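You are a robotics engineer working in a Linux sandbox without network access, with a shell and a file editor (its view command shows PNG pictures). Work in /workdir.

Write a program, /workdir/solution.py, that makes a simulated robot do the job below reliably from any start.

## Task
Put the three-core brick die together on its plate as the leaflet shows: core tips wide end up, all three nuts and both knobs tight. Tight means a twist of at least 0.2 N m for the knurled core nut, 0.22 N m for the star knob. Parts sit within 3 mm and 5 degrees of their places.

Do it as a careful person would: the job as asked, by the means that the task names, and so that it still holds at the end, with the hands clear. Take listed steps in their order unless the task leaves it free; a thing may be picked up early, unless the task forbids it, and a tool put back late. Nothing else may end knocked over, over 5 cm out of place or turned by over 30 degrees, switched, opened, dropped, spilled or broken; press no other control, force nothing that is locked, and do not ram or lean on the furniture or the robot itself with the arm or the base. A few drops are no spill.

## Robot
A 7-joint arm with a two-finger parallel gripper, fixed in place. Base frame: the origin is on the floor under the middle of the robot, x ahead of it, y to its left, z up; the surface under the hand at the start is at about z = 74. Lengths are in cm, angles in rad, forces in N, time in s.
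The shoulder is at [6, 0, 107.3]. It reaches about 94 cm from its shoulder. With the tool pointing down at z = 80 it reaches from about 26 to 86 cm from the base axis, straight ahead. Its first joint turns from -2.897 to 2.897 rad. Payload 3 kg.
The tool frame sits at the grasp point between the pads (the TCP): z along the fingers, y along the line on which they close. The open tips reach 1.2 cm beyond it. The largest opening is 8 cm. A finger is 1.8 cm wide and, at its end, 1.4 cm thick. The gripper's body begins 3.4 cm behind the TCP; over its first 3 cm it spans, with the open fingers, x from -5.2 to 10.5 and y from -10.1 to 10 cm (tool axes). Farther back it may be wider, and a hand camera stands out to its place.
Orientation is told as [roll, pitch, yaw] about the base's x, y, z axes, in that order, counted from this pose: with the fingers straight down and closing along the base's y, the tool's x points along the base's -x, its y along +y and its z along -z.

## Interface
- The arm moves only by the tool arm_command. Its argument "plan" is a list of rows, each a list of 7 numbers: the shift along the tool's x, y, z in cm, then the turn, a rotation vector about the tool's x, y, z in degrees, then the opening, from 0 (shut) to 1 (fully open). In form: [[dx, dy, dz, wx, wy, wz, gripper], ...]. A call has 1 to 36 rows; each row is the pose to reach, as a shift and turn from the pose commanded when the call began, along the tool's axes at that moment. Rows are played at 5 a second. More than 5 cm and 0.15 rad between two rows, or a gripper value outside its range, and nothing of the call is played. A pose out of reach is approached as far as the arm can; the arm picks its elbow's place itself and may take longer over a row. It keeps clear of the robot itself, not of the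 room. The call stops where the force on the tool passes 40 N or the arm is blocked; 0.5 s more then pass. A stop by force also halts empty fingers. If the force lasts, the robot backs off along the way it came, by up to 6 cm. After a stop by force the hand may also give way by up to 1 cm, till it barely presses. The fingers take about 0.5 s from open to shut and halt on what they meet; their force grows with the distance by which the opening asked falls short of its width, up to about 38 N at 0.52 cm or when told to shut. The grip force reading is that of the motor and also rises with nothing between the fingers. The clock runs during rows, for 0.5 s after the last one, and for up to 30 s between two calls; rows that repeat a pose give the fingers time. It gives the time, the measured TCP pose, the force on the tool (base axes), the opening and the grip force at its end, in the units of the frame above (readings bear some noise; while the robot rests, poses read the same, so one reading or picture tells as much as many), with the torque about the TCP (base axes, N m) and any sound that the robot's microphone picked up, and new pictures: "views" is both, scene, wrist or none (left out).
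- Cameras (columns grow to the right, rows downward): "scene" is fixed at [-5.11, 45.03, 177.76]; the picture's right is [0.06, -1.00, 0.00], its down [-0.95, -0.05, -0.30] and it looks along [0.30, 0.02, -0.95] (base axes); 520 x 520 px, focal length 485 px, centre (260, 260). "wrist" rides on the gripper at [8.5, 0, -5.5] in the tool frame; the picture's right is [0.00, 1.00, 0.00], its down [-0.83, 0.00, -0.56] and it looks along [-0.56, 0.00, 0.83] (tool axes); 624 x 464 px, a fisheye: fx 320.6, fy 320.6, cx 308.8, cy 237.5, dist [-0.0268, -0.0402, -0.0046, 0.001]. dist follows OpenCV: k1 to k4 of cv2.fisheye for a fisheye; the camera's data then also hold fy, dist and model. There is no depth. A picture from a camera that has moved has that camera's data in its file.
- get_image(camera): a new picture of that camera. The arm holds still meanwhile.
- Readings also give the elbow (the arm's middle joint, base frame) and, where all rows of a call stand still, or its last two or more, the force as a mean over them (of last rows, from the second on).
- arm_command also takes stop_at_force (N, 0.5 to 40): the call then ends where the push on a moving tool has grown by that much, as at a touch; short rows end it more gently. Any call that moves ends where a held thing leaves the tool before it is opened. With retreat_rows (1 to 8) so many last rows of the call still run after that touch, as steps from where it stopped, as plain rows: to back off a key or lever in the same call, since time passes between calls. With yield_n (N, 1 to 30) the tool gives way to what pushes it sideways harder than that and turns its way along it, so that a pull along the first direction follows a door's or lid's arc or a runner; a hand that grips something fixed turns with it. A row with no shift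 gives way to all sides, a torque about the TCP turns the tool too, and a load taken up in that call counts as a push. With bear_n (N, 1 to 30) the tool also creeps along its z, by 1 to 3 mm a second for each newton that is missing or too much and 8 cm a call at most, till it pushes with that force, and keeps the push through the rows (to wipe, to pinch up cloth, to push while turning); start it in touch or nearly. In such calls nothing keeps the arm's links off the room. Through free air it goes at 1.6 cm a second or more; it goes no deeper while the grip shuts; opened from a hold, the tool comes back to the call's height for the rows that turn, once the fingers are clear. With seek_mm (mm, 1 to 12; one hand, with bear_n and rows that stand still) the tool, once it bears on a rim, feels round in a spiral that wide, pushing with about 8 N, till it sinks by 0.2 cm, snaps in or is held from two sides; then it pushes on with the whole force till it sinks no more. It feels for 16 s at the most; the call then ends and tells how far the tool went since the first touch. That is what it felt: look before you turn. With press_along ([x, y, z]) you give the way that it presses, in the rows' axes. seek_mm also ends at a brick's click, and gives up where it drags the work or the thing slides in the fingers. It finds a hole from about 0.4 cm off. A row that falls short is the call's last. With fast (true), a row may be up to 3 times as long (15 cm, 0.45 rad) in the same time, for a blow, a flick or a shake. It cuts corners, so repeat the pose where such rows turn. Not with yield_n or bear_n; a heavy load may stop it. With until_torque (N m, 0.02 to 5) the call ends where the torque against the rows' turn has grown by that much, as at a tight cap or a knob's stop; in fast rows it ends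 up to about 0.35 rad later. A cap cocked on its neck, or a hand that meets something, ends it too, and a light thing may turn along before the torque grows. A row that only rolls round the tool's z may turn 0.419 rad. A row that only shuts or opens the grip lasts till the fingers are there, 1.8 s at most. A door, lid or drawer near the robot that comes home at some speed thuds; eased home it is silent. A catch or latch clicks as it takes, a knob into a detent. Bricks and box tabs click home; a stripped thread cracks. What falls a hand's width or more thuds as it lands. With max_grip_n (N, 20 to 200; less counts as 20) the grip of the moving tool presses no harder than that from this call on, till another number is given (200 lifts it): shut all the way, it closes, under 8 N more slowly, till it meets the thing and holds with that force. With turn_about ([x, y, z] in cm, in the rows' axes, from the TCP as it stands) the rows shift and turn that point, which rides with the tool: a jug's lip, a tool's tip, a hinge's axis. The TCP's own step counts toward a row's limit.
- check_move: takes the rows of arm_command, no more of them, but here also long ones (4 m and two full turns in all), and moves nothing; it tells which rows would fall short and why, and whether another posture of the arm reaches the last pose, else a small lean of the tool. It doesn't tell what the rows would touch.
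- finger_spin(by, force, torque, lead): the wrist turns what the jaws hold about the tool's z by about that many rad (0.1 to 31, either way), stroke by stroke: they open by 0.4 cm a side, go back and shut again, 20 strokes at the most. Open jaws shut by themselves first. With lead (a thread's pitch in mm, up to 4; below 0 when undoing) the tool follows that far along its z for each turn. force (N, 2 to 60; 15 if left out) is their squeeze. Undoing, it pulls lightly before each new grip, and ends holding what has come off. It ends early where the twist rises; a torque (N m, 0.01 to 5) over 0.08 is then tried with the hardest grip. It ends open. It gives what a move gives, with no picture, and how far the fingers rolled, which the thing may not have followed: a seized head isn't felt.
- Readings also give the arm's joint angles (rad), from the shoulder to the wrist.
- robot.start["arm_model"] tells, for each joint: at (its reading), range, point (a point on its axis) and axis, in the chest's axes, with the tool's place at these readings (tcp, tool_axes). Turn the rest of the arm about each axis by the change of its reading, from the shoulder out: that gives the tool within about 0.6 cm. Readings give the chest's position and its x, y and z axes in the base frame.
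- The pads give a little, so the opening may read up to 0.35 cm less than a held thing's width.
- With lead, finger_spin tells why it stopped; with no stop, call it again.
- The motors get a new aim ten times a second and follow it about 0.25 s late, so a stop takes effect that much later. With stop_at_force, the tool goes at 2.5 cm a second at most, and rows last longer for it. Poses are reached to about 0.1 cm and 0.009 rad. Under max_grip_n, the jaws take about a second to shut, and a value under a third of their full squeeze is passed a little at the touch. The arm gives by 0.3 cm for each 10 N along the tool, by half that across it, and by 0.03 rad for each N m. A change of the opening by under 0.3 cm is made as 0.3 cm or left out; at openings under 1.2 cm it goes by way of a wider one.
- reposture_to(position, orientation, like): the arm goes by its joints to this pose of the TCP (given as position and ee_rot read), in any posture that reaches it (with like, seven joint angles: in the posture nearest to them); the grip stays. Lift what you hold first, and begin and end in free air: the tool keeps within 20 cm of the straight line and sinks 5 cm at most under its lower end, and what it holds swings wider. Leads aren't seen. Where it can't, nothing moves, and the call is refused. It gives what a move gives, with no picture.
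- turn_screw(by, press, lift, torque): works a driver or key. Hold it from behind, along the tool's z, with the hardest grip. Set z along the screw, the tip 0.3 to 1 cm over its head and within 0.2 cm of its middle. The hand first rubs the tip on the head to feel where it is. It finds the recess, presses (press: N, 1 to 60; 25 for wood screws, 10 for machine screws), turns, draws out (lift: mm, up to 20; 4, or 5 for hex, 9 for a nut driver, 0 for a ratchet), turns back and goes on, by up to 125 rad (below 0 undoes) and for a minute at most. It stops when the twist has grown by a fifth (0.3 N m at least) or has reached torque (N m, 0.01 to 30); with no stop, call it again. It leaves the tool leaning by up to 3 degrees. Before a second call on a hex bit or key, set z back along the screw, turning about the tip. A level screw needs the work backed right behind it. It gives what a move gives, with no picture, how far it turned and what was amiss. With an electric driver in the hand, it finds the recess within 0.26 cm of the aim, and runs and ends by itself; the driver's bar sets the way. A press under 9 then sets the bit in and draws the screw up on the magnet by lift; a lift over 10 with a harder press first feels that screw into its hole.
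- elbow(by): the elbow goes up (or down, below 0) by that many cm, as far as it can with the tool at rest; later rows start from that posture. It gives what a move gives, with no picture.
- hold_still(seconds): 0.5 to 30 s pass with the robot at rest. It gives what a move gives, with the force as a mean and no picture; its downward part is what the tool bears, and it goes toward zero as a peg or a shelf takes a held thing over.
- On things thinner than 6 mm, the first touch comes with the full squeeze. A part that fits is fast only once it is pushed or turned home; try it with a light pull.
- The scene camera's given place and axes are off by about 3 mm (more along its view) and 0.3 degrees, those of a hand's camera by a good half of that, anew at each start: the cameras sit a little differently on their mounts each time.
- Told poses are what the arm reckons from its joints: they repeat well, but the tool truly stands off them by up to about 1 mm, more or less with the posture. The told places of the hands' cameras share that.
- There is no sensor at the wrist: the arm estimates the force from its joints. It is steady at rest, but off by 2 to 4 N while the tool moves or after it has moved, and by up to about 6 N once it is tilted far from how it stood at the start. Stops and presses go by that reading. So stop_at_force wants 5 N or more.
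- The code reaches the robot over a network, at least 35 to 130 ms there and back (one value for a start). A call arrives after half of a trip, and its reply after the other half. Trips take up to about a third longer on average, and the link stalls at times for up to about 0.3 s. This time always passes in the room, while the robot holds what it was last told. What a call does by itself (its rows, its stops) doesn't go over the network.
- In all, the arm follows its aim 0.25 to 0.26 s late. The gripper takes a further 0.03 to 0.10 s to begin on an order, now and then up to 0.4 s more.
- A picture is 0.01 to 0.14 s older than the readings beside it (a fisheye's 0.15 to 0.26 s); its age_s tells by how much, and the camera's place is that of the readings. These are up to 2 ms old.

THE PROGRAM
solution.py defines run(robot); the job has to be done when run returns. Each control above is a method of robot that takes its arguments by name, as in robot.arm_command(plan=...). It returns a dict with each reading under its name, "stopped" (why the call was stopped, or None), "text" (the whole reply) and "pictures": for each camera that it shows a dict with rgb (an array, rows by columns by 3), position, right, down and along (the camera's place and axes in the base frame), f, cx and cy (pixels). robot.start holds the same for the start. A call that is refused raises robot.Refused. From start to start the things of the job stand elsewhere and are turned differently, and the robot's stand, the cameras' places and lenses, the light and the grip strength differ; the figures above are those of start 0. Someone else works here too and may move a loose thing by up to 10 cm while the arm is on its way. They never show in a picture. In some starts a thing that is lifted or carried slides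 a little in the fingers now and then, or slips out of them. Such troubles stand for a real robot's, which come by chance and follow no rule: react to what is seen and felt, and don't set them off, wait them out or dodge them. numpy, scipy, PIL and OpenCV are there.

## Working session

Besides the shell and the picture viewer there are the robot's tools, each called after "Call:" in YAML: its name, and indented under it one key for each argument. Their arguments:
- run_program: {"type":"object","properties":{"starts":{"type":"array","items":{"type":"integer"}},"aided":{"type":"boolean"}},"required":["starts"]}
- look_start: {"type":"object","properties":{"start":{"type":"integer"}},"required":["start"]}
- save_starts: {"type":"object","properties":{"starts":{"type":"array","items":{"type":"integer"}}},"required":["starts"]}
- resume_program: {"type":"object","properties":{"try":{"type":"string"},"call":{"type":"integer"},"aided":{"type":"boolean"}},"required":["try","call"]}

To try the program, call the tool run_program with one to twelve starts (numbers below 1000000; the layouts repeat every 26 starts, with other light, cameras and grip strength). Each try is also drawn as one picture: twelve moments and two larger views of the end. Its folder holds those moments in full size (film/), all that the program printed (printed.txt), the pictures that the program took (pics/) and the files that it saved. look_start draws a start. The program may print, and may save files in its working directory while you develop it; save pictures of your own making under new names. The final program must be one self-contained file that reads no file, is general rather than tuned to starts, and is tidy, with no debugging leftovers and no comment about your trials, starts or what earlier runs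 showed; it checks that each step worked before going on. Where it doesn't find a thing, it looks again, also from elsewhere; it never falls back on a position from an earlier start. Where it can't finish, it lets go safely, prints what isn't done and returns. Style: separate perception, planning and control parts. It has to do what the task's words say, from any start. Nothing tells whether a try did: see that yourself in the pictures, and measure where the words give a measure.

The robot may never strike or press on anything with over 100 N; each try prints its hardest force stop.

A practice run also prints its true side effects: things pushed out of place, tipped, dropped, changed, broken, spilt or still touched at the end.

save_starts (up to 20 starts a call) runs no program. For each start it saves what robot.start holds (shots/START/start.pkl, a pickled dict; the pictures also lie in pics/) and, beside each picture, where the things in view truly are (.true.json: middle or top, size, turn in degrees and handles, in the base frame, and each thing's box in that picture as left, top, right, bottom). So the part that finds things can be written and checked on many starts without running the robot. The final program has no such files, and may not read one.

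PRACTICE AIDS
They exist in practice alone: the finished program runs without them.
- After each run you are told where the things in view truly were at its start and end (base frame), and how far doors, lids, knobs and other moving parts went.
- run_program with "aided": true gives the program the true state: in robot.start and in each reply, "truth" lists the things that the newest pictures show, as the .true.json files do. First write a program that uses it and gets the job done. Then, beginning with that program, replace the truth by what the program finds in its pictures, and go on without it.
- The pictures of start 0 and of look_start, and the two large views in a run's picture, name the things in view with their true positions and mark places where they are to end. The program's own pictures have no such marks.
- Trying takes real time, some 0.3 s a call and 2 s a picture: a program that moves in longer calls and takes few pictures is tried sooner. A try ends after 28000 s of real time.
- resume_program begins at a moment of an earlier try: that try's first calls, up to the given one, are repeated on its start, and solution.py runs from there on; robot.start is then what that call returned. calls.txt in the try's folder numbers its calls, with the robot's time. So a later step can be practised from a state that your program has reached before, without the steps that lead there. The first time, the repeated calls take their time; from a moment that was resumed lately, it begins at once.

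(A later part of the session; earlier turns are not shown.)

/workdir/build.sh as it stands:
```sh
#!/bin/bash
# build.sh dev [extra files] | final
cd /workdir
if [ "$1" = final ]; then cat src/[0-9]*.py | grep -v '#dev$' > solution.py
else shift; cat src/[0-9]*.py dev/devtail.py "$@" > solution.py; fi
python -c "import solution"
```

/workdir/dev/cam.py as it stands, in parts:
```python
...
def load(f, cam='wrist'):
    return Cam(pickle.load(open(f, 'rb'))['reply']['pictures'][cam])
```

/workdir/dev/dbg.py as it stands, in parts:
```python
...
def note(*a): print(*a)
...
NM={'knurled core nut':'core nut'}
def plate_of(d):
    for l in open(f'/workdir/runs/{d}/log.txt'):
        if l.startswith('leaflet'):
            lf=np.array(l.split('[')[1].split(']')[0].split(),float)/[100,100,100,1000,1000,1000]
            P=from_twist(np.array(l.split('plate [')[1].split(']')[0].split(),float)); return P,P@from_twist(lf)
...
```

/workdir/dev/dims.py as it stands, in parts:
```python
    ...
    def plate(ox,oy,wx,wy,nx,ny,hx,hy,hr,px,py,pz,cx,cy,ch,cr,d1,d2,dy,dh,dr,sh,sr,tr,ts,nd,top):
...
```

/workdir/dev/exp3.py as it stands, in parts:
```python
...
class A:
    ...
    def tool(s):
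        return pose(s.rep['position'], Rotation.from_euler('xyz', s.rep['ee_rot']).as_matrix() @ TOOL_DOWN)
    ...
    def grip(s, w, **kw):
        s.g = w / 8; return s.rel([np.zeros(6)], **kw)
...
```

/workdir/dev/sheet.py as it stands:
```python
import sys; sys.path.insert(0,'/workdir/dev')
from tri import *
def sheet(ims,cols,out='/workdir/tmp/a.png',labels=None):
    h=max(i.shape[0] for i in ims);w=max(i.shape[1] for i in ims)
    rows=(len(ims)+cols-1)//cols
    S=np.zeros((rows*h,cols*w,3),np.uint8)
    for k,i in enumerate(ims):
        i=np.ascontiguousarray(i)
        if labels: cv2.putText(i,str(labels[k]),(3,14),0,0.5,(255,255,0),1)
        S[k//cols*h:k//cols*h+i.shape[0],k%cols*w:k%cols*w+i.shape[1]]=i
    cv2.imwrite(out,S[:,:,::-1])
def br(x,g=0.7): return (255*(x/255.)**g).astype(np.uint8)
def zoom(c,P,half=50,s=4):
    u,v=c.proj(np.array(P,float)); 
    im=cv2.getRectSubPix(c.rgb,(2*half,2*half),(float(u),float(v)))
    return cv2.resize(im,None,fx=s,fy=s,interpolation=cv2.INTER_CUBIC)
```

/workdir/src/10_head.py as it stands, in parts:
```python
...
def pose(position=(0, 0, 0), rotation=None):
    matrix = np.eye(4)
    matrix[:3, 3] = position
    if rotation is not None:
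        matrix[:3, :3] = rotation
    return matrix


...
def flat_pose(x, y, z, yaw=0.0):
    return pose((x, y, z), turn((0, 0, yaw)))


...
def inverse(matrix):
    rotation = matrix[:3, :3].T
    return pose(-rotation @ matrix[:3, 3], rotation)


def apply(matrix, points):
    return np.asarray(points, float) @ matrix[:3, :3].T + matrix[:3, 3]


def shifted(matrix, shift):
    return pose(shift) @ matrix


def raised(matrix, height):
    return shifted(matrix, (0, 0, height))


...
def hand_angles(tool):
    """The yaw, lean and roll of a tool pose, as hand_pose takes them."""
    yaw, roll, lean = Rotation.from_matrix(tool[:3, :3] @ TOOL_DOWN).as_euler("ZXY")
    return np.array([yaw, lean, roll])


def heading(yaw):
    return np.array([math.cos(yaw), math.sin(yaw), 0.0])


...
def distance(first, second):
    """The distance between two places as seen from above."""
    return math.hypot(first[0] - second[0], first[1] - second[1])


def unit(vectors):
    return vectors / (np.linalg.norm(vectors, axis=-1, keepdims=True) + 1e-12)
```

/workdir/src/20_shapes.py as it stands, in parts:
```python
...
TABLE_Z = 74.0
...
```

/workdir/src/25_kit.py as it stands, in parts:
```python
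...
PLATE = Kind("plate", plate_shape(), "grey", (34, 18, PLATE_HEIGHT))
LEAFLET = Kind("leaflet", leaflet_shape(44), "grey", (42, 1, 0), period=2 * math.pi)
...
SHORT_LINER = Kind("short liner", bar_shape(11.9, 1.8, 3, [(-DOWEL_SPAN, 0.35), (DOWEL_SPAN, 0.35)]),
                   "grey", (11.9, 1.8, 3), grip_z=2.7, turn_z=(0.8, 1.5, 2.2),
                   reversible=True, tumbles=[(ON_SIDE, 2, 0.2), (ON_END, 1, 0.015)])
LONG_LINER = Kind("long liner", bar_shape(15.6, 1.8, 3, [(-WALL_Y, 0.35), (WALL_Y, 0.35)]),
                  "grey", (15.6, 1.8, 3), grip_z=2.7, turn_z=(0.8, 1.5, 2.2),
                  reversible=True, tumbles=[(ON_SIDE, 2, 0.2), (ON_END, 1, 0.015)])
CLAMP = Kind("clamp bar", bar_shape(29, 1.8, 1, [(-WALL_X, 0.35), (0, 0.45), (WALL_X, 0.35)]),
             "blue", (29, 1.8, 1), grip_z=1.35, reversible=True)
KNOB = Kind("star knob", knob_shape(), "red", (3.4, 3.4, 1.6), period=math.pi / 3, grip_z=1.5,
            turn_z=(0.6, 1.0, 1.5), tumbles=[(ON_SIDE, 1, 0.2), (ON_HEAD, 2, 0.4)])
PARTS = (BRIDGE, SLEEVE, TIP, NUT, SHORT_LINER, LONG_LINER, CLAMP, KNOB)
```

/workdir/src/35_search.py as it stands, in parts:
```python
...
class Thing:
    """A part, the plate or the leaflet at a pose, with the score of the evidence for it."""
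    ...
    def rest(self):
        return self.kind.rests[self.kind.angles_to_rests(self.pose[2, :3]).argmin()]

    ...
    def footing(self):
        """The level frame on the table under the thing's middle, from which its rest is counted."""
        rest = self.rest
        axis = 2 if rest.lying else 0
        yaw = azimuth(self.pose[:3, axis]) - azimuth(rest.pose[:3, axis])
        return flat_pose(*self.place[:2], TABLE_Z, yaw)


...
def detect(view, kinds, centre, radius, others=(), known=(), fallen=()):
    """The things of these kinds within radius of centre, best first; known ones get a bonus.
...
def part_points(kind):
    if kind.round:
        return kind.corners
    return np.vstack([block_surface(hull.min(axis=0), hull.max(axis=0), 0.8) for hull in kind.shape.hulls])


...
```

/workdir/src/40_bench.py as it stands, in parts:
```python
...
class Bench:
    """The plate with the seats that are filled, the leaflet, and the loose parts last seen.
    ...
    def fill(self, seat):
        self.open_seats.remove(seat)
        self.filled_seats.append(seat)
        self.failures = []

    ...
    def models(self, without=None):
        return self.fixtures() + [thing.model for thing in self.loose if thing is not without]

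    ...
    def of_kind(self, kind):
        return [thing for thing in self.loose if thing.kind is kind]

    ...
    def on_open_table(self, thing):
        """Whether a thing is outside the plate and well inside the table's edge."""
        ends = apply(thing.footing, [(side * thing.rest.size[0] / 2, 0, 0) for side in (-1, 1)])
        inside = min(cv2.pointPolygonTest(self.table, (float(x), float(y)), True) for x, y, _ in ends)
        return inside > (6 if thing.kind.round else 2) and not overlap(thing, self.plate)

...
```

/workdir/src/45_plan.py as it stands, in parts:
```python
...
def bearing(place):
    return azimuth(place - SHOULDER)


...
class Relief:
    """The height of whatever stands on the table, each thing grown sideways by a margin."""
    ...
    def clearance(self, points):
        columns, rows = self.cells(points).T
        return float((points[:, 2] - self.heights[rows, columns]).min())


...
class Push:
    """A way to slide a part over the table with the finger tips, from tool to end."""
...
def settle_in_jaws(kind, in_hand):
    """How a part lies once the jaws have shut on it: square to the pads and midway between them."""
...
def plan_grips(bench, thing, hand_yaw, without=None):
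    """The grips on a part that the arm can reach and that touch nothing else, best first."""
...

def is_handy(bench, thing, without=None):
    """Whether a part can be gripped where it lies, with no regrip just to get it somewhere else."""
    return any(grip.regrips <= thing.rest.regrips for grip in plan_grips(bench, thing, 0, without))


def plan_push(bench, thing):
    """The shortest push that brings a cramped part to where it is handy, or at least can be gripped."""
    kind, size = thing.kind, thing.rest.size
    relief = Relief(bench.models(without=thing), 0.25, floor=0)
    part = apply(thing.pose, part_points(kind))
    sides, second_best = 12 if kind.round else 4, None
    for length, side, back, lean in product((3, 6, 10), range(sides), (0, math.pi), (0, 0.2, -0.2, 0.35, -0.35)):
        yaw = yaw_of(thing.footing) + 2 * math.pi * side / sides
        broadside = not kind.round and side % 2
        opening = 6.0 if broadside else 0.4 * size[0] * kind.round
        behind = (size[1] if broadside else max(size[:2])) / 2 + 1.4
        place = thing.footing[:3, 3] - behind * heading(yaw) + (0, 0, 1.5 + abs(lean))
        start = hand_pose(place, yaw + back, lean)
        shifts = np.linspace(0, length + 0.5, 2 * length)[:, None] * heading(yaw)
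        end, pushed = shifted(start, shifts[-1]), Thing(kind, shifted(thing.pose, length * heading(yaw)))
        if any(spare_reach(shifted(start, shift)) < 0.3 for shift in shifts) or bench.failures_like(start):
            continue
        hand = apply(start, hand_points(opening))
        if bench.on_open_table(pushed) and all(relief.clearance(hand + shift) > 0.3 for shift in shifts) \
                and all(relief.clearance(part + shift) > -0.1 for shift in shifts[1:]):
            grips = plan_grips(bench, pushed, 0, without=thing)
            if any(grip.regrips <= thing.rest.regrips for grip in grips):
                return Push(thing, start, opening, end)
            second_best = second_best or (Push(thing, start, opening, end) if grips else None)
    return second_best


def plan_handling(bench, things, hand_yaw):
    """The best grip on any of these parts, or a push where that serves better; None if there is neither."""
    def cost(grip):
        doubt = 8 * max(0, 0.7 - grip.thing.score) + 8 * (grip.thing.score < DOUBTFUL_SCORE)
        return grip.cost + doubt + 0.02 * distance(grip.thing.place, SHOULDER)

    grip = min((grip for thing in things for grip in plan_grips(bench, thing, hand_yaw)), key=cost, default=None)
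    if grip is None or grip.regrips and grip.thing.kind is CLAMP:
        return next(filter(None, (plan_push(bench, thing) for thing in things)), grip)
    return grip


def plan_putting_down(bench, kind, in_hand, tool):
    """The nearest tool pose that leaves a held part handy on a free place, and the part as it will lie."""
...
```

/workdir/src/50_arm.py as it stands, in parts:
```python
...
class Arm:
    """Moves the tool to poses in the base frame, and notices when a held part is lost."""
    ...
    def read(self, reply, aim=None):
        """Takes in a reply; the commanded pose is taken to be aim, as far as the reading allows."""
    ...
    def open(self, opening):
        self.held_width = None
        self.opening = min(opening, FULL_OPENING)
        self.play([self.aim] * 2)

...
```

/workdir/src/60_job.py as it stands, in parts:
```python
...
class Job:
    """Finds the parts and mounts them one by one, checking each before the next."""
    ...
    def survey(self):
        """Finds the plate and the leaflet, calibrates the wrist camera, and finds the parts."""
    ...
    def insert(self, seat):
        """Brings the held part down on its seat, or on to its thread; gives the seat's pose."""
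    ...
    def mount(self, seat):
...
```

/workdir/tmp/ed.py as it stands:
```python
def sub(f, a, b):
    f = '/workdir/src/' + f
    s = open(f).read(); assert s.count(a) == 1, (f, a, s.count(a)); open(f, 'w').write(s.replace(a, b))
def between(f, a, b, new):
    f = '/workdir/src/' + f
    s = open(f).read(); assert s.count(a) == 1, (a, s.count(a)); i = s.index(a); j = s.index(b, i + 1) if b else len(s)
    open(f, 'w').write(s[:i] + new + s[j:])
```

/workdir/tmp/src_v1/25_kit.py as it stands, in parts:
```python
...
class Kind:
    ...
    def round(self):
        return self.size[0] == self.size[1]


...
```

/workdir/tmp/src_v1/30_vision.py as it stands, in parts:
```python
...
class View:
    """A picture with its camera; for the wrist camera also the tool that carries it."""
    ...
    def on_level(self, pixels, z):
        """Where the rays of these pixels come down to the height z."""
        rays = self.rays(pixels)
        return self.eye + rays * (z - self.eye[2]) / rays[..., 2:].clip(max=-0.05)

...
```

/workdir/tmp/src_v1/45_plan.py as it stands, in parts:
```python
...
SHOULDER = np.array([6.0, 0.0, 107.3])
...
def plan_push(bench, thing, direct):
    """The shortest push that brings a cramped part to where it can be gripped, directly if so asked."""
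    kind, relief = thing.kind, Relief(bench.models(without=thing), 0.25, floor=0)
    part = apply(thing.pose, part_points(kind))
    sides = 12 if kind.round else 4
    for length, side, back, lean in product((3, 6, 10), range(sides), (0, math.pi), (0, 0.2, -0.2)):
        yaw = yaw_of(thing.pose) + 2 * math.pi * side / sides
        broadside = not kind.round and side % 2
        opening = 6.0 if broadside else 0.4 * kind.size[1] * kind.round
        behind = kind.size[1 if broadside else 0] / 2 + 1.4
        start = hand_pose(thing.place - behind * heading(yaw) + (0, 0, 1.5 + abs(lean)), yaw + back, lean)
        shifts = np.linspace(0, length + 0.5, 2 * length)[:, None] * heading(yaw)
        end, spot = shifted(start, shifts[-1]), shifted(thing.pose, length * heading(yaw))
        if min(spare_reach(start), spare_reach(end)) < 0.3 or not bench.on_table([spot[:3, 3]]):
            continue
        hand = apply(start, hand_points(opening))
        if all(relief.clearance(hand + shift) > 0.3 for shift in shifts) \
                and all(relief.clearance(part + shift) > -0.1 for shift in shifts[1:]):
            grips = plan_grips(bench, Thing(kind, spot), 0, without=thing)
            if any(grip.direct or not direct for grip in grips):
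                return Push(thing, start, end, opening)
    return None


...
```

```bash
cd /workdir; cat > dev/t_clamp.py <<'P'
import sys,time; sys.path.insert(0,'/workdir/dev')
from dbg import *
def layout(s):
    f=f'/workdir/tmp/plate{s}.pkl'
    if not os.path.exists(f):
        z=pickle.load(open(f'/workdir/shots/{s}/start.pkl','rb')); sc=View(z['pictures']['scene'])
        p=detect(sc,[PLATE],sc.on_level(sc.centre,TABLE_Z),35)[0]
        behind=p.pose[:3,1]@heading(bearing(p.place))>0
        pickle.dump(p.footing@flat_pose(0,0,0,0 if behind else math.pi),open(f,'wb'))
    P=pickle.load(open(f,'rb')); T={}
    for f in glob.glob(f'/workdir/shots/{s}/pics/*.true.json'):
        for t in json.load(open(f))['things']: T[t['name'],tuple(t['centre'])]=t
    K={k.name:k for k in PARTS}
    th=[Thing(K[NM.get(t['name'],t['name'])],flat_pose(*t['centre'][:2],74,math.radians(t['yaw'])),1.0) for t in T.values() if NM.get(t['name'],t['name']) in K]
    b=Bench(Thing(PLATE,P),Thing(LEAFLET,P@flat_pose(0,21,0))); b.table=cv2.convexHull(np.array(apply(P,[(x,y,0) for x in(-50,50) for y in(-32,25)])[:,:2],np.float32))[:,0]
    return b,th
def chain(b,kind,yaw=0):
    out=''
    for step in range(6):
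        g=plan_handling(b,b.of_kind(kind),yaw)
        if g is None: return out+' NONE',False
        th=g.thing; yaw=hand_angles(g.tool)[0]
        if isinstance(g,Push):
            d=g.end[:3,3]-g.tool[:3,3]; th.pose=shifted(th.pose,d-0.5*unit(d)); out+=' PUSH%.0f(l%.2f r%.0f)'%(np.linalg.norm(d),hand_angles(g.tool)[1],distance(g.tool[:3,3],SHOULDER)); continue
        b.loose.remove(th); out+=' G%d(r%.0f)'%(g.regrips,distance(g.tool[:3,3],SHOULDER))
        if not g.regrips: return out,True
        r=plan_putting_down(b,kind,settle_in_jaws(kind,inverse(g.tool)@th.pose),g.tool)
        if r is None: return out+' NOSPOT',False
        b.loose.append(r[1])
    return out+' LOOP',False
if __name__=='__main__':
  rng=np.random.default_rng(0)
  for s in map(int,sys.argv[2:]):
    for rep in range(int(sys.argv[1])):
        b,th=layout(s); b.loose=[t for t in th if t.kind in (CLAMP,KNOB)]
        for seat in list(b.open_seats):
            if seat.kind not in (CLAMP,KNOB): b.fill(seat)
        if not b.of_kind(CLAMP): break
        if rep:
            c=min(b.of_kind(CLAMP),key=lambda t:distance(t.place,SHOULDER)); p0=c.pose
            for _ in range(200):
                c.pose=shifted(p0,rng.uniform(2,10)*heading(rng.uniform(0,6.3)))@flat_pose(0,0,0,rng.normal(0,0.15))
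                if Relief(b.models(without=c),0.5).clearance(apply(c.pose,part_points(CLAMP)))>-0.05 and distance(c.place,SHOULDER)<30 and b.on_open_table(c): break
        t=time.time(); out=f'{s} '+str([round(distance(c.place,SHOULDER),1) for c in b.of_kind(CLAMP)])
        while b.of_kind(CLAMP):
            o,ok=chain(b,CLAMP); out+=' |'+o
            if not ok: break
            b.fill(b.open_seats[0])
        print(out,'%.0fs'%(time.time()-t),flush=True)
P
(timeout 550 python dev/t_clamp.py 1 $(seq 0 12) > tmp/c1.txt 2>&1 &) ; timeout 550 python dev/t_clamp.py 1 $(seq 13 25) > tmp/c2.txt 2>&1; sleep 5; cat tmp/c1.txt tmp/c2.txt
```

```text
0 [38.8, 44.7] | G0(r39) | PUSH3(l0.00 r47) G0(r42) 1s
1 [32.2, 37.2] | G0(r32) | G0(r37) 0s
2 [36.0, 41.5] | G0(r36) | PUSH3(l0.20 r44) G0(r38) 1s
3 [52.6, 48.9] | G0(r53) | G0(r49) 0s
4 [33.2, 38.3] | G0(r33) | PUSH4(l0.20 r40) G0(r35) 1s
5 [40.8, 44.4] | G0(r41) | PUSH4(l0.20 r47) G0(r42) 1s
Traceback (most recent call last):
  File "/workdir/dev/t_clamp.py", line 35, in <module>
    b,th=layout(s); b.loose=[t for t in th if t.kind in (CLAMP,KNOB)]
         ~~~~~~^^^
  File "/workdir/dev/t_clamp.py", line 7, in layout
    p=detect(sc,[PLATE],sc.on_level(sc.centre,TABLE_Z),35)[0]
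      ~~~~~~~~~~~~~~~~~~~~~~~~~~~~~~~~~~~~~~~~~~~~~~~~~~~~^^^
IndexError: list index out of range
13 [46.5, 40.8] | G0(r46) | PUSH3(l0.20 r43) G0(r38) 0s
14 [33.7, 40.3] | G0(r34) | PUSH4(l0.20 r42) G0(r38) 0s
Traceback (most recent call last):
  File "/workdir/dev/t_clamp.py", line 35, in <module>
    b,th=layout(s); b.loose=[t for t in th if t.kind in (CLAMP,KNOB)]
         ~~~~~~^^^
  File "/workdir/dev/t_clamp.py", line 7, in layout
    p=detect(sc,[PLATE],sc.on_level(sc.centre,TABLE_Z),35)[0]
      ~~~~~~~~~~~~~~~~~~~~~~~~~~~~~~~~~~~~~~~~~~~~~~~~~~~~^^^
IndexError: list index out of range
```

```bash
cd /workdir; python - <<'P'
s=open('dev/t_clamp.py').read()
s=s.replace("        b,th=layout(s); b.loose","        try: b,th=layout(s)\n        except IndexError: print(s,'no plate'); break\n        b.loose")
open('dev/t_clamp.py','w').write(s)
P
(timeout 550 python dev/t_clamp.py 3 $(seq 7 14) > tmp/c1.txt 2>&1 &) ; timeout 550 python dev/t_clamp.py 3 $(seq 16 25) > tmp/c2.txt 2>&1; sleep 15; cat tmp/c1.txt tmp/c2.txt
```

```text
7 [35.6, 41.7] | G0(r42) | G0(r36) 0s
7 [28.2, 41.7] | G0(r42) | PUSH6(l0.20 r26) G0(r34) 0s
7 [29.4, 41.7] | G0(r42) | G0(r29) 0s
8 no plate
9 [29.4, 35.9] | G0(r29) | G0(r36) 0s
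9 [26.9, 35.9] | G0(r36) | PUSH4(l-0.35 r25) G0(r30) 1s
9 [26.5, 35.9] | G0(r36) | PUSH3(l-0.35 r24) G0(r30) 1s
10 [35.4, 40.6] | G0(r35) | G0(r41) 0s
10 [35.7, 40.6] | G0(r36) | G0(r41) 0s
10 [29.7, 40.6] | G0(r30) | G0(r41) 0s
11 no plate
12 [28.0, 33.0] | PUSH6(l-0.20 r30) G0(r29) | PUSH3(l0.20 r35) G0(r30) 1s
12 [25.2, 33.0] | PUSH3(l0.00 r34) PUSH4(l-0.35 r22) PUSH7(l-0.35 r29) G0(r29) | PUSH3(l0.20 r35) G0(r30) 2s
12 [25.4, 33.0] | PUSH4(l0.00 r31) PUSH4(l0.20 r30) PUSH4(l0.35 r28) PUSH3(l0.00 r34) PUSH4(l0.35 r28) PUSH3(l0.00 r34) LOOP 3s
13 [46.5, 40.8] | G0(r46) | PUSH3(l0.20 r43) G0(r38) 0s
13 [46.5, 35.8] | G0(r36) | G0(r46) 0s
13 [46.5, 35.8] | G0(r36) | G0(r46) 0s
14 [33.7, 40.3] | G0(r34) | PUSH4(l0.20 r42) G0(r38) 0s
14 [29.1, 40.3] | G0(r29) | PUSH4(l0.20 r42) G0(r38) 0s
14 [29.1, 40.3] | G0(r29) | PUSH4(l0.20 r42) G0(r38) 0s
16 no plate
17 no plate
18 no plate
19 [28.4, 32.4] | PUSH4(l0.20 r26) G0(r31) | PUSH3(l0.00 r35) G0(r29) 1s
19 [25.4, 32.4] | PUSH7(l0.35 r23) G0(r31) | PUSH3(l0.00 r35) G0(r29) 1s
19 [28.1, 32.4] | PUSH4(l0.20 r27) G0(r30) | PUSH3(l0.00 r35) G0(r29) 1s
20 [33.3, 37.1] | G0(r33) | PUSH3(l-0.35 r39) G0(r37) 1s
20 [29.1, 37.1] | G0(r29) | PUSH3(l-0.35 r39) G0(r37) 1s
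20 [29.7, 37.1] | G0(r30) | PUSH3(l-0.35 r39) G0(r37) 1s
21 [33.0, 36.8] | PUSH6(l0.00 r41) G0(r31) | G0(r37) 1s
21 [27.4, 36.8] | G0(r37) | PUSH3(l0.35 r25) G0(r30) 0s
21 [29.3, 36.8] | G0(r29) | G0(r37) 0s
22 [36.9, 41.9] | G0(r42) | G0(r37) 0s
22 [39.3, 41.9] | G0(r42) | G0(r39) 0s
22 [29.1, 41.9] | G0(r29) | G0(r42) 0s
23 [40.8, 45.6] | G0(r41) | PUSH4(l0.20 r48) G0(r43) 1s
23 [40.1, 45.6] | G0(r40) | PUSH4(l0.20 r48) G0(r43) 1s
23 [46.6, 45.6] | NONE 0s
24 [28.3, 41.1] | G0(r41) | PUSH4(l0.00 r32) G0(r29) 0s
24 [26.9, 41.1] | G0(r41) | PUSH4(l-0.35 r25) G0(r30) 0s
24 [27.0, 41.1] | G0(r41) | PUSH4(l-0.35 r25) G0(r30) 0s
25 [32.8, 37.7] | G0(r33) | G0(r38) 0s
25 [28.5, 37.7] | G0(r29) | G0(r38) 0s
25 [29.0, 37.7] | G0(r29) | G0(r38) 0s
```

```bash
cd /workdir; python - <<'P'
exec(open('/workdir/tmp/ed.py').read())
between('45_plan.py','def is_handy(','def plan_push(','''def is_handy(bench, thing, without=None, spare_regrips=0):
    """Whether a part can be gripped where it lies, with no regrip just to get it somewhere else."""
    return any(grip.regrips <= thing.rest.regrips + spare_regrips for grip in plan_grips(bench, thing, 0, without))


''')
sub('45_plan.py','''def plan_push(bench, thing):
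    """The shortest push that brings a cramped part to where it is handy, or at least can be gripped."""''','''def plan_push(bench, thing, spare_regrips):
    """The shortest push that brings a cramped part to where it is handy."""''')
sub('45_plan.py','''    sides, second_best = 12 if kind.round else 4, None
''','''    sides = 12 if kind.round else 4
''')
between('45_plan.py','''                and all(relief.clearance(part + shift) > -0.1''','def plan_handling(','''                and all(relief.clearance(part + shift) > -0.1 for shift in shifts[1:]) \\
                and is_handy(bench, pushed, thing, spare_regrips):
            return Push(thing, start, opening, end)
    return None


''')
sub('45_plan.py','''        return next(filter(None, (plan_push(bench, thing) for thing in things)), grip)
''','''        pushes = (plan_push(bench, thing, spare) for spare in ((0,) if grip else (0, 1)) for thing in things)
        return next(filter(None, pushes), grip)
''')
P
cat > dev/x13.py <<'P'

_read = Arm.read
_J = [0]
def read(self, reply, aim=None):
    j = reply['joint angles']
    if abs(j[2]) > 0.6 or 'short' in reply['text'][:400]: note('      JOINTS', reply['time'], reply['position'], np.round(j, 2), re.findall(r'[^.]*short[^\n]*', reply['text'])[:1])
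    return _read(self, reply, aim)
import re
Arm.read = read
def x_work(self):
    self.survey()
    b = self.bench
    for seat in list(b.open_seats):
        if seat.kind is CLAMP:
            seat.pose = raised(seat.pose, -0.1)
        elif seat.kind is not KNOB:
            b.open_seats.remove(seat)
            if seat.kind in (SHORT_LINER, LONG_LINER): ghosts.append(seat)
    for seat in list(b.open_seats)[:2]:
        note(seat.kind.name, seat.pose[:2, 3], 't', self.arm.reply['time'])
        self.mount(seat)
ghosts = []
_models = Bench.models
def models(self, without=None):
    return _models(self, without) + [(s.kind.shape, self.plate.pose @ s.pose) for s in ghosts]
Bench.models = models
Job.work = x_work
P
./build.sh dev dev/x13.py; python - <<'P'
import sys; sys.path.insert(0,'/workdir/dev')
from dbg import *
pickle.dump(plate_of('019_start8')[0],open('/workdir/tmp/plate8.pkl','wb'))
P
python dev/t_clamp.py 4 8 12
```

```text
8 [25.7, 30.7] | G1(r26) G0(r33) | PUSH4(l0.00 r33) PUSH4(l-0.35 r28) G0(r29) 2s
8 [25.4, 30.7] | G1(r26) G0(r39) | PUSH4(l0.00 r33) PUSH4(l-0.35 r28) G0(r29) 2s
8 [26.8, 30.7] | PUSH3(l0.20 r29) G1(r29) G0(r37) | PUSH4(l0.00 r33) PUSH4(l-0.35 r28) G0(r29) 3s
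8 [26.2, 30.7] | G1(r27) G0(r36) | PUSH4(l0.00 r33) PUSH4(l-0.35 r28) G0(r29) 2s
12 [28.0, 33.0] | PUSH6(l-0.20 r30) G0(r29) | PUSH3(l0.20 r35) G0(r30) 1s
12 [23.6, 33.0] | PUSH3(l0.20 r35) G0(r30) | NONE 1s
12 [28.5, 33.0] | PUSH10(l0.00 r32) G0(r30) | PUSH3(l0.20 r35) G0(r30) 2s
12 [21.1, 33.0] | PUSH3(l0.20 r35) G0(r30) | NONE 1s
```

Call:
run_program:
  starts: [8,11,12,19]
  aided: true

```text
start 8: the program ran to its end; ended at 174 s after 60 calls; force stops 0; side effects: none; picture: runs/022_start8/film.png
truly, at the start (base frame, cm): core bridge middle [41.6, 13.8, 77.1], turned -87.0 degrees; core sleeve middle [45.1, -14.9, 74.9], turned 44.0 degrees; core tip middle [57.7, -17.5, 75.1], turned -76.0 degrees; core sleeve middle [66.5, -1.6, 74.9], turned -178.0 degrees; core tip middle [63.2, -17.2, 75.1], turned -85.0 degrees; core sleeve middle [47.7, -21.7, 74.9], turned 35.0 degrees; core tip middle [70.7, -29.2, 75.1], turned 16.0 degrees; short liner middle [71.4, 38.8, 75.5], turned 65.0 degrees; short liner middle [49.2, 31.8, 75.5], turned 62.0 degrees; short liner middle [57.9, 35.2, 75.5], turned -81.0 degrees; short liner middle [64.6, 31.8, 75.5], turned -86.0 degrees; long liner middle [41.3, 38.8, 75.5], turned 78.0 degrees; clamp bar middle [31.7, -1.4, 74.5], turned 88.0 degrees; long liner middle [34.0, 35.0, 75.5], turned 84.0 degrees; clamp bar middle [35.7, 7.6, 74.5], turned -90.0 degrees; knurled core nut middle [39.7, -16.5, 74.6], turned 13.0 degrees
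truly, at the end (base frame, cm): core bridge middle [41.6, 13.8, 77.1], turned -87.0 degrees; core sleeve middle [45.1, -14.9, 74.9], turned 44.0 degrees; core tip middle [57.7, -17.5, 75.1], turned -76.0 degrees; core sleeve middle [66.5, -1.6, 74.9], turned -178.0 degrees; core tip middle [63.2, -17.2, 75.1], turned -85.0 degrees; core sleeve middle [47.7, -21.7, 74.9], turned 35.0 degrees; core tip middle [70.7, -29.2, 75.1], turned 16.0 degrees; short liner middle [71.4, 38.8, 75.5], turned 65.0 degrees; short liner middle [49.2, 31.8, 75.5], turned 62.0 degrees; short liner middle [57.9, 35.2, 75.5], turned -81.0 degrees; short liner middle [64.6, 31.8, 75.5], turned -86.0 degrees; long liner middle [41.3, 38.8, 75.5], turned 78.0 degrees; clamp bar middle [60.5, 5.0, 79.6], turned -90.0 degrees; long liner middle [34.0, 35.0, 75.5], turned 84.0 degrees; clamp bar middle [35.7, 7.6, 74.5], turned -90.0 degrees; knurled core nut middle [39.7, -16.5, 74.6], turned 13.0 degrees
Stopped: no clamp bar was found that can be gripped. Not mounted: clamp bar, star knob, star knob.

start 11: the program ran to its end; ended at 159 s after 57 calls; force stops 1, the hardest at 40 N; side effects: none; picture: runs/022_start11/film.png
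truly, at the start (base frame, cm): core bridge middle [34.7, -22.6, 77.1], turned -133.0 degrees; core sleeve middle [8.9, -62.0, 74.9], turned 134.0 degrees; core tip middle [21.1, -47.5, 75.1], turned -120.0 degrees; core sleeve middle [14.2, -37.9, 74.9], turned -93.0 degrees; core tip middle [28.7, -57.6, 75.1], turned -142.0 degrees; core sleeve middle [43.9, -53.1, 74.9], turned 147.0 degrees; core tip middle [32.1, -48.0, 75.1], turned -18.0 degrees; short liner middle [61.1, -6.7, 75.5], turned -131.0 degrees; short liner middle [65.3, -12.3, 75.5], turned -139.0 degrees; short liner middle [68.7, -21.6, 75.5], turned -76.0 degrees; short liner middle [81.6, -20.8, 75.5], turned 106.0 degrees; long liner middle [54.8, 4.1, 75.5], turned -135.0 degrees; clamp bar middle [18.7, -23.5, 74.5], turned -141.0 degrees; long liner middle [53.2, -4.3, 75.5], turned -142.0 degrees; clamp bar middle [33.6, -17.8, 74.5], turned -135.0 degrees; knurled core nut middle [24.0, -41.4, 74.6], turned -89.0 degrees
truly, at the end (base frame, cm): core bridge middle [34.7, -22.6, 77.1], turned -133.0 degrees; core sleeve middle [8.9, -62.0, 74.9], turned 134.0 degrees; core tip middle [21.1, -47.5, 75.1], turned -120.0 degrees; core sleeve middle [14.2, -37.9, 74.9], turned -93.0 degrees; core tip middle [28.7, -57.6, 75.1], turned -142.0 degrees; core sleeve middle [43.9, -53.1, 74.9], turned 147.0 degrees; core tip middle [32.1, -48.0, 75.1], turned -18.0 degrees; short liner middle [61.1, -6.7, 75.5], turned -131.0 degrees; short liner middle [65.3, -12.3, 75.5], turned -139.0 degrees; short liner middle [68.7, -21.6, 75.5], turned -76.0 degrees; short liner middle [81.6, -20.8, 75.5], turned 106.0 degrees; long liner middle [54.8, 4.1, 75.5], turned -135.0 degrees; clamp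 bar middle [49.9, -35.7, 79.6], turned -135.0 degrees; long liner middle [53.2, -4.3, 75.5], turned -142.0 degrees; clamp bar middle [33.6, -17.8, 74.5], turned -135.0 degrees; knurled core nut middle [24.0, -41.4, 74.6], turned -89.0 degrees
Stopped: no clamp bar was found that can be gripped. Not mounted: clamp bar, star knob, star knob.

start 12: the program ran to its end; ended at 247 s after 79 calls; force stops 0; side effects: none; picture: runs/022_start12/film.png
truly, at the start (base frame, cm): core bridge middle [39.7, -16.2, 77.1], turned -134.0 degrees; core sleeve middle [21.6, -35.8, 74.9], turned 98.0 degrees; core tip middle [22.4, -42.2, 75.1], turned 112.0 degrees; core sleeve middle [11.2, -46.4, 74.9], turned -21.0 degrees; core tip middle [35.1, -48.8, 75.1], turned -142.0 degrees; core sleeve middle [35.6, -58.8, 74.9], turned -20.0 degrees; core tip middle [27.4, -66.4, 75.1], turned 28.0 degrees; short liner middle [65.2, 0.8, 75.5], turned -153.0 degrees; short liner middle [78.1, -15.9, 75.5], turned 131.0 degrees; short liner middle [49.4, 8.5, 75.5], turned -116.0 degrees; short liner middle [67.6, -13.8, 75.5], turned -31.0 degrees; long liner middle [54.3, 4.7, 75.5], turned -129.0 degrees; clamp bar middle [28.8, -16.2, 74.5], turned -133.0 degrees; long liner middle [57.6, 1.2, 75.5], turned -134.0 degrees; clamp bar middle [35.4, -15.0, 74.5], turned -135.0 degrees; knurled core nut middle [28.0, -52.6, 74.6], turned 160.0 degrees
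truly, at the end (base frame, cm): core bridge middle [39.7, -16.2, 77.1], turned -134.0 degrees; core sleeve middle [21.6, -35.8, 74.9], turned 98.0 degrees; core tip middle [22.4, -42.2, 75.1], turned 112.0 degrees; core sleeve middle [11.2, -46.4, 74.9], turned -21.0 degrees; core tip middle [35.1, -48.8, 75.1], turned -142.0 degrees; core sleeve middle [35.6, -58.8, 74.9], turned -20.0 degrees; core tip middle [27.4, -66.4, 75.1], turned 28.0 degrees; short liner middle [65.2, 0.8, 75.5], turned -153.0 degrees; short liner middle [78.1, -15.9, 75.5], turned 131.0 degrees; short liner middle [49.4, 8.5, 75.5], turned -116.0 degrees; short liner middle [67.6, -13.8, 75.5], turned -31.0 degrees; long liner middle [54.3, 4.7, 75.5], turned -129.0 degrees; clamp bar middle [53.4, -32.3, 79.6], turned -135.0 degrees; long liner middle [57.6, 1.2, 75.5], turned -134.0 degrees; clamp bar middle [35.4, -15.0, 74.5], turned -135.0 degrees; knurled core nut middle [28.0, -52.6, 74.6], turned 160.0 degrees
Stopped: no clamp bar was found that can be gripped. Not mounted: clamp bar, star knob, star knob.

start 19: the program ran to its end; ended at 186 s after 70 calls; force stops 0; side effects: none; picture: runs/022_start19/film.png
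truly, at the start (base frame, cm): core bridge middle [38.4, -19.5, 77.1], turned -136.0 degrees; core sleeve middle [18.0, -47.0, 74.9], turned -118.0 degrees; core tip middle [18.1, -39.9, 75.1], turned -32.0 degrees; core sleeve middle [41.5, -67.8, 74.9], turned -96.0 degrees; core tip middle [24.5, -53.1, 75.1], turned -150.0 degrees; core sleeve middle [25.2, -45.4, 74.9], turned -85.0 degrees; core tip middle [32.6, -61.2, 75.1], turned -10.0 degrees; short liner middle [61.2, -6.0, 75.5], turned -144.0 degrees; short liner middle [63.4, -11.1, 75.5], turned -143.0 degrees; short liner middle [75.7, -17.1, 75.5], turned 29.0 degrees; short liner middle [66.8, -28.2, 75.5], turned 48.0 degrees; long liner middle [49.4, 4.7, 75.5], turned -164.0 degrees; clamp bar middle [15.3, -26.8, 74.5], turned 43.0 degrees; long liner middle [59.0, 0.4, 75.5], turned 39.0 degrees; clamp bar middle [32.8, -18.2, 74.5], turned -135.0 degrees; knurled core nut middle [14.5, -35.3, 74.6], turned 175.0 degrees
truly, at the end (base frame, cm): core bridge middle [38.4, -19.5, 77.1], turned -136.0 degrees; core sleeve middle [18.0, -47.0, 74.9], turned -118.0 degrees; core tip middle [18.1, -39.9, 75.1], turned -32.0 degrees; core sleeve middle [41.5, -67.8, 74.9], turned -96.0 degrees; core tip middle [24.5, -53.1, 75.1], turned -150.0 degrees; core sleeve middle [25.2, -45.4, 74.9], turned -85.0 degrees; core tip middle [32.6, -61.2, 75.1], turned -10.0 degrees; short liner middle [61.2, -6.0, 75.5], turned -144.0 degrees; short liner middle [63.4, -11.1, 75.5], turned -143.0 degrees; short liner middle [75.7, -17.1, 75.5], turned 29.0 degrees; short liner middle [66.8, -28.2, 75.5], turned 48.0 degrees; long liner middle [49.4, 4.7, 75.5], turned -164.0 degrees; clamp bar middle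 [49.9, -35.7, 79.6], turned 45.0 degrees; long liner middle [59.0, 0.4, 75.5], turned 39.0 degrees; clamp bar middle [40.1, -26.0, 79.6], turned -135.0 degrees; knurled core nut middle [14.5, -35.3, 74.6], turned 175.0 degrees
The die is assembled, with its nuts and knobs tight.
```

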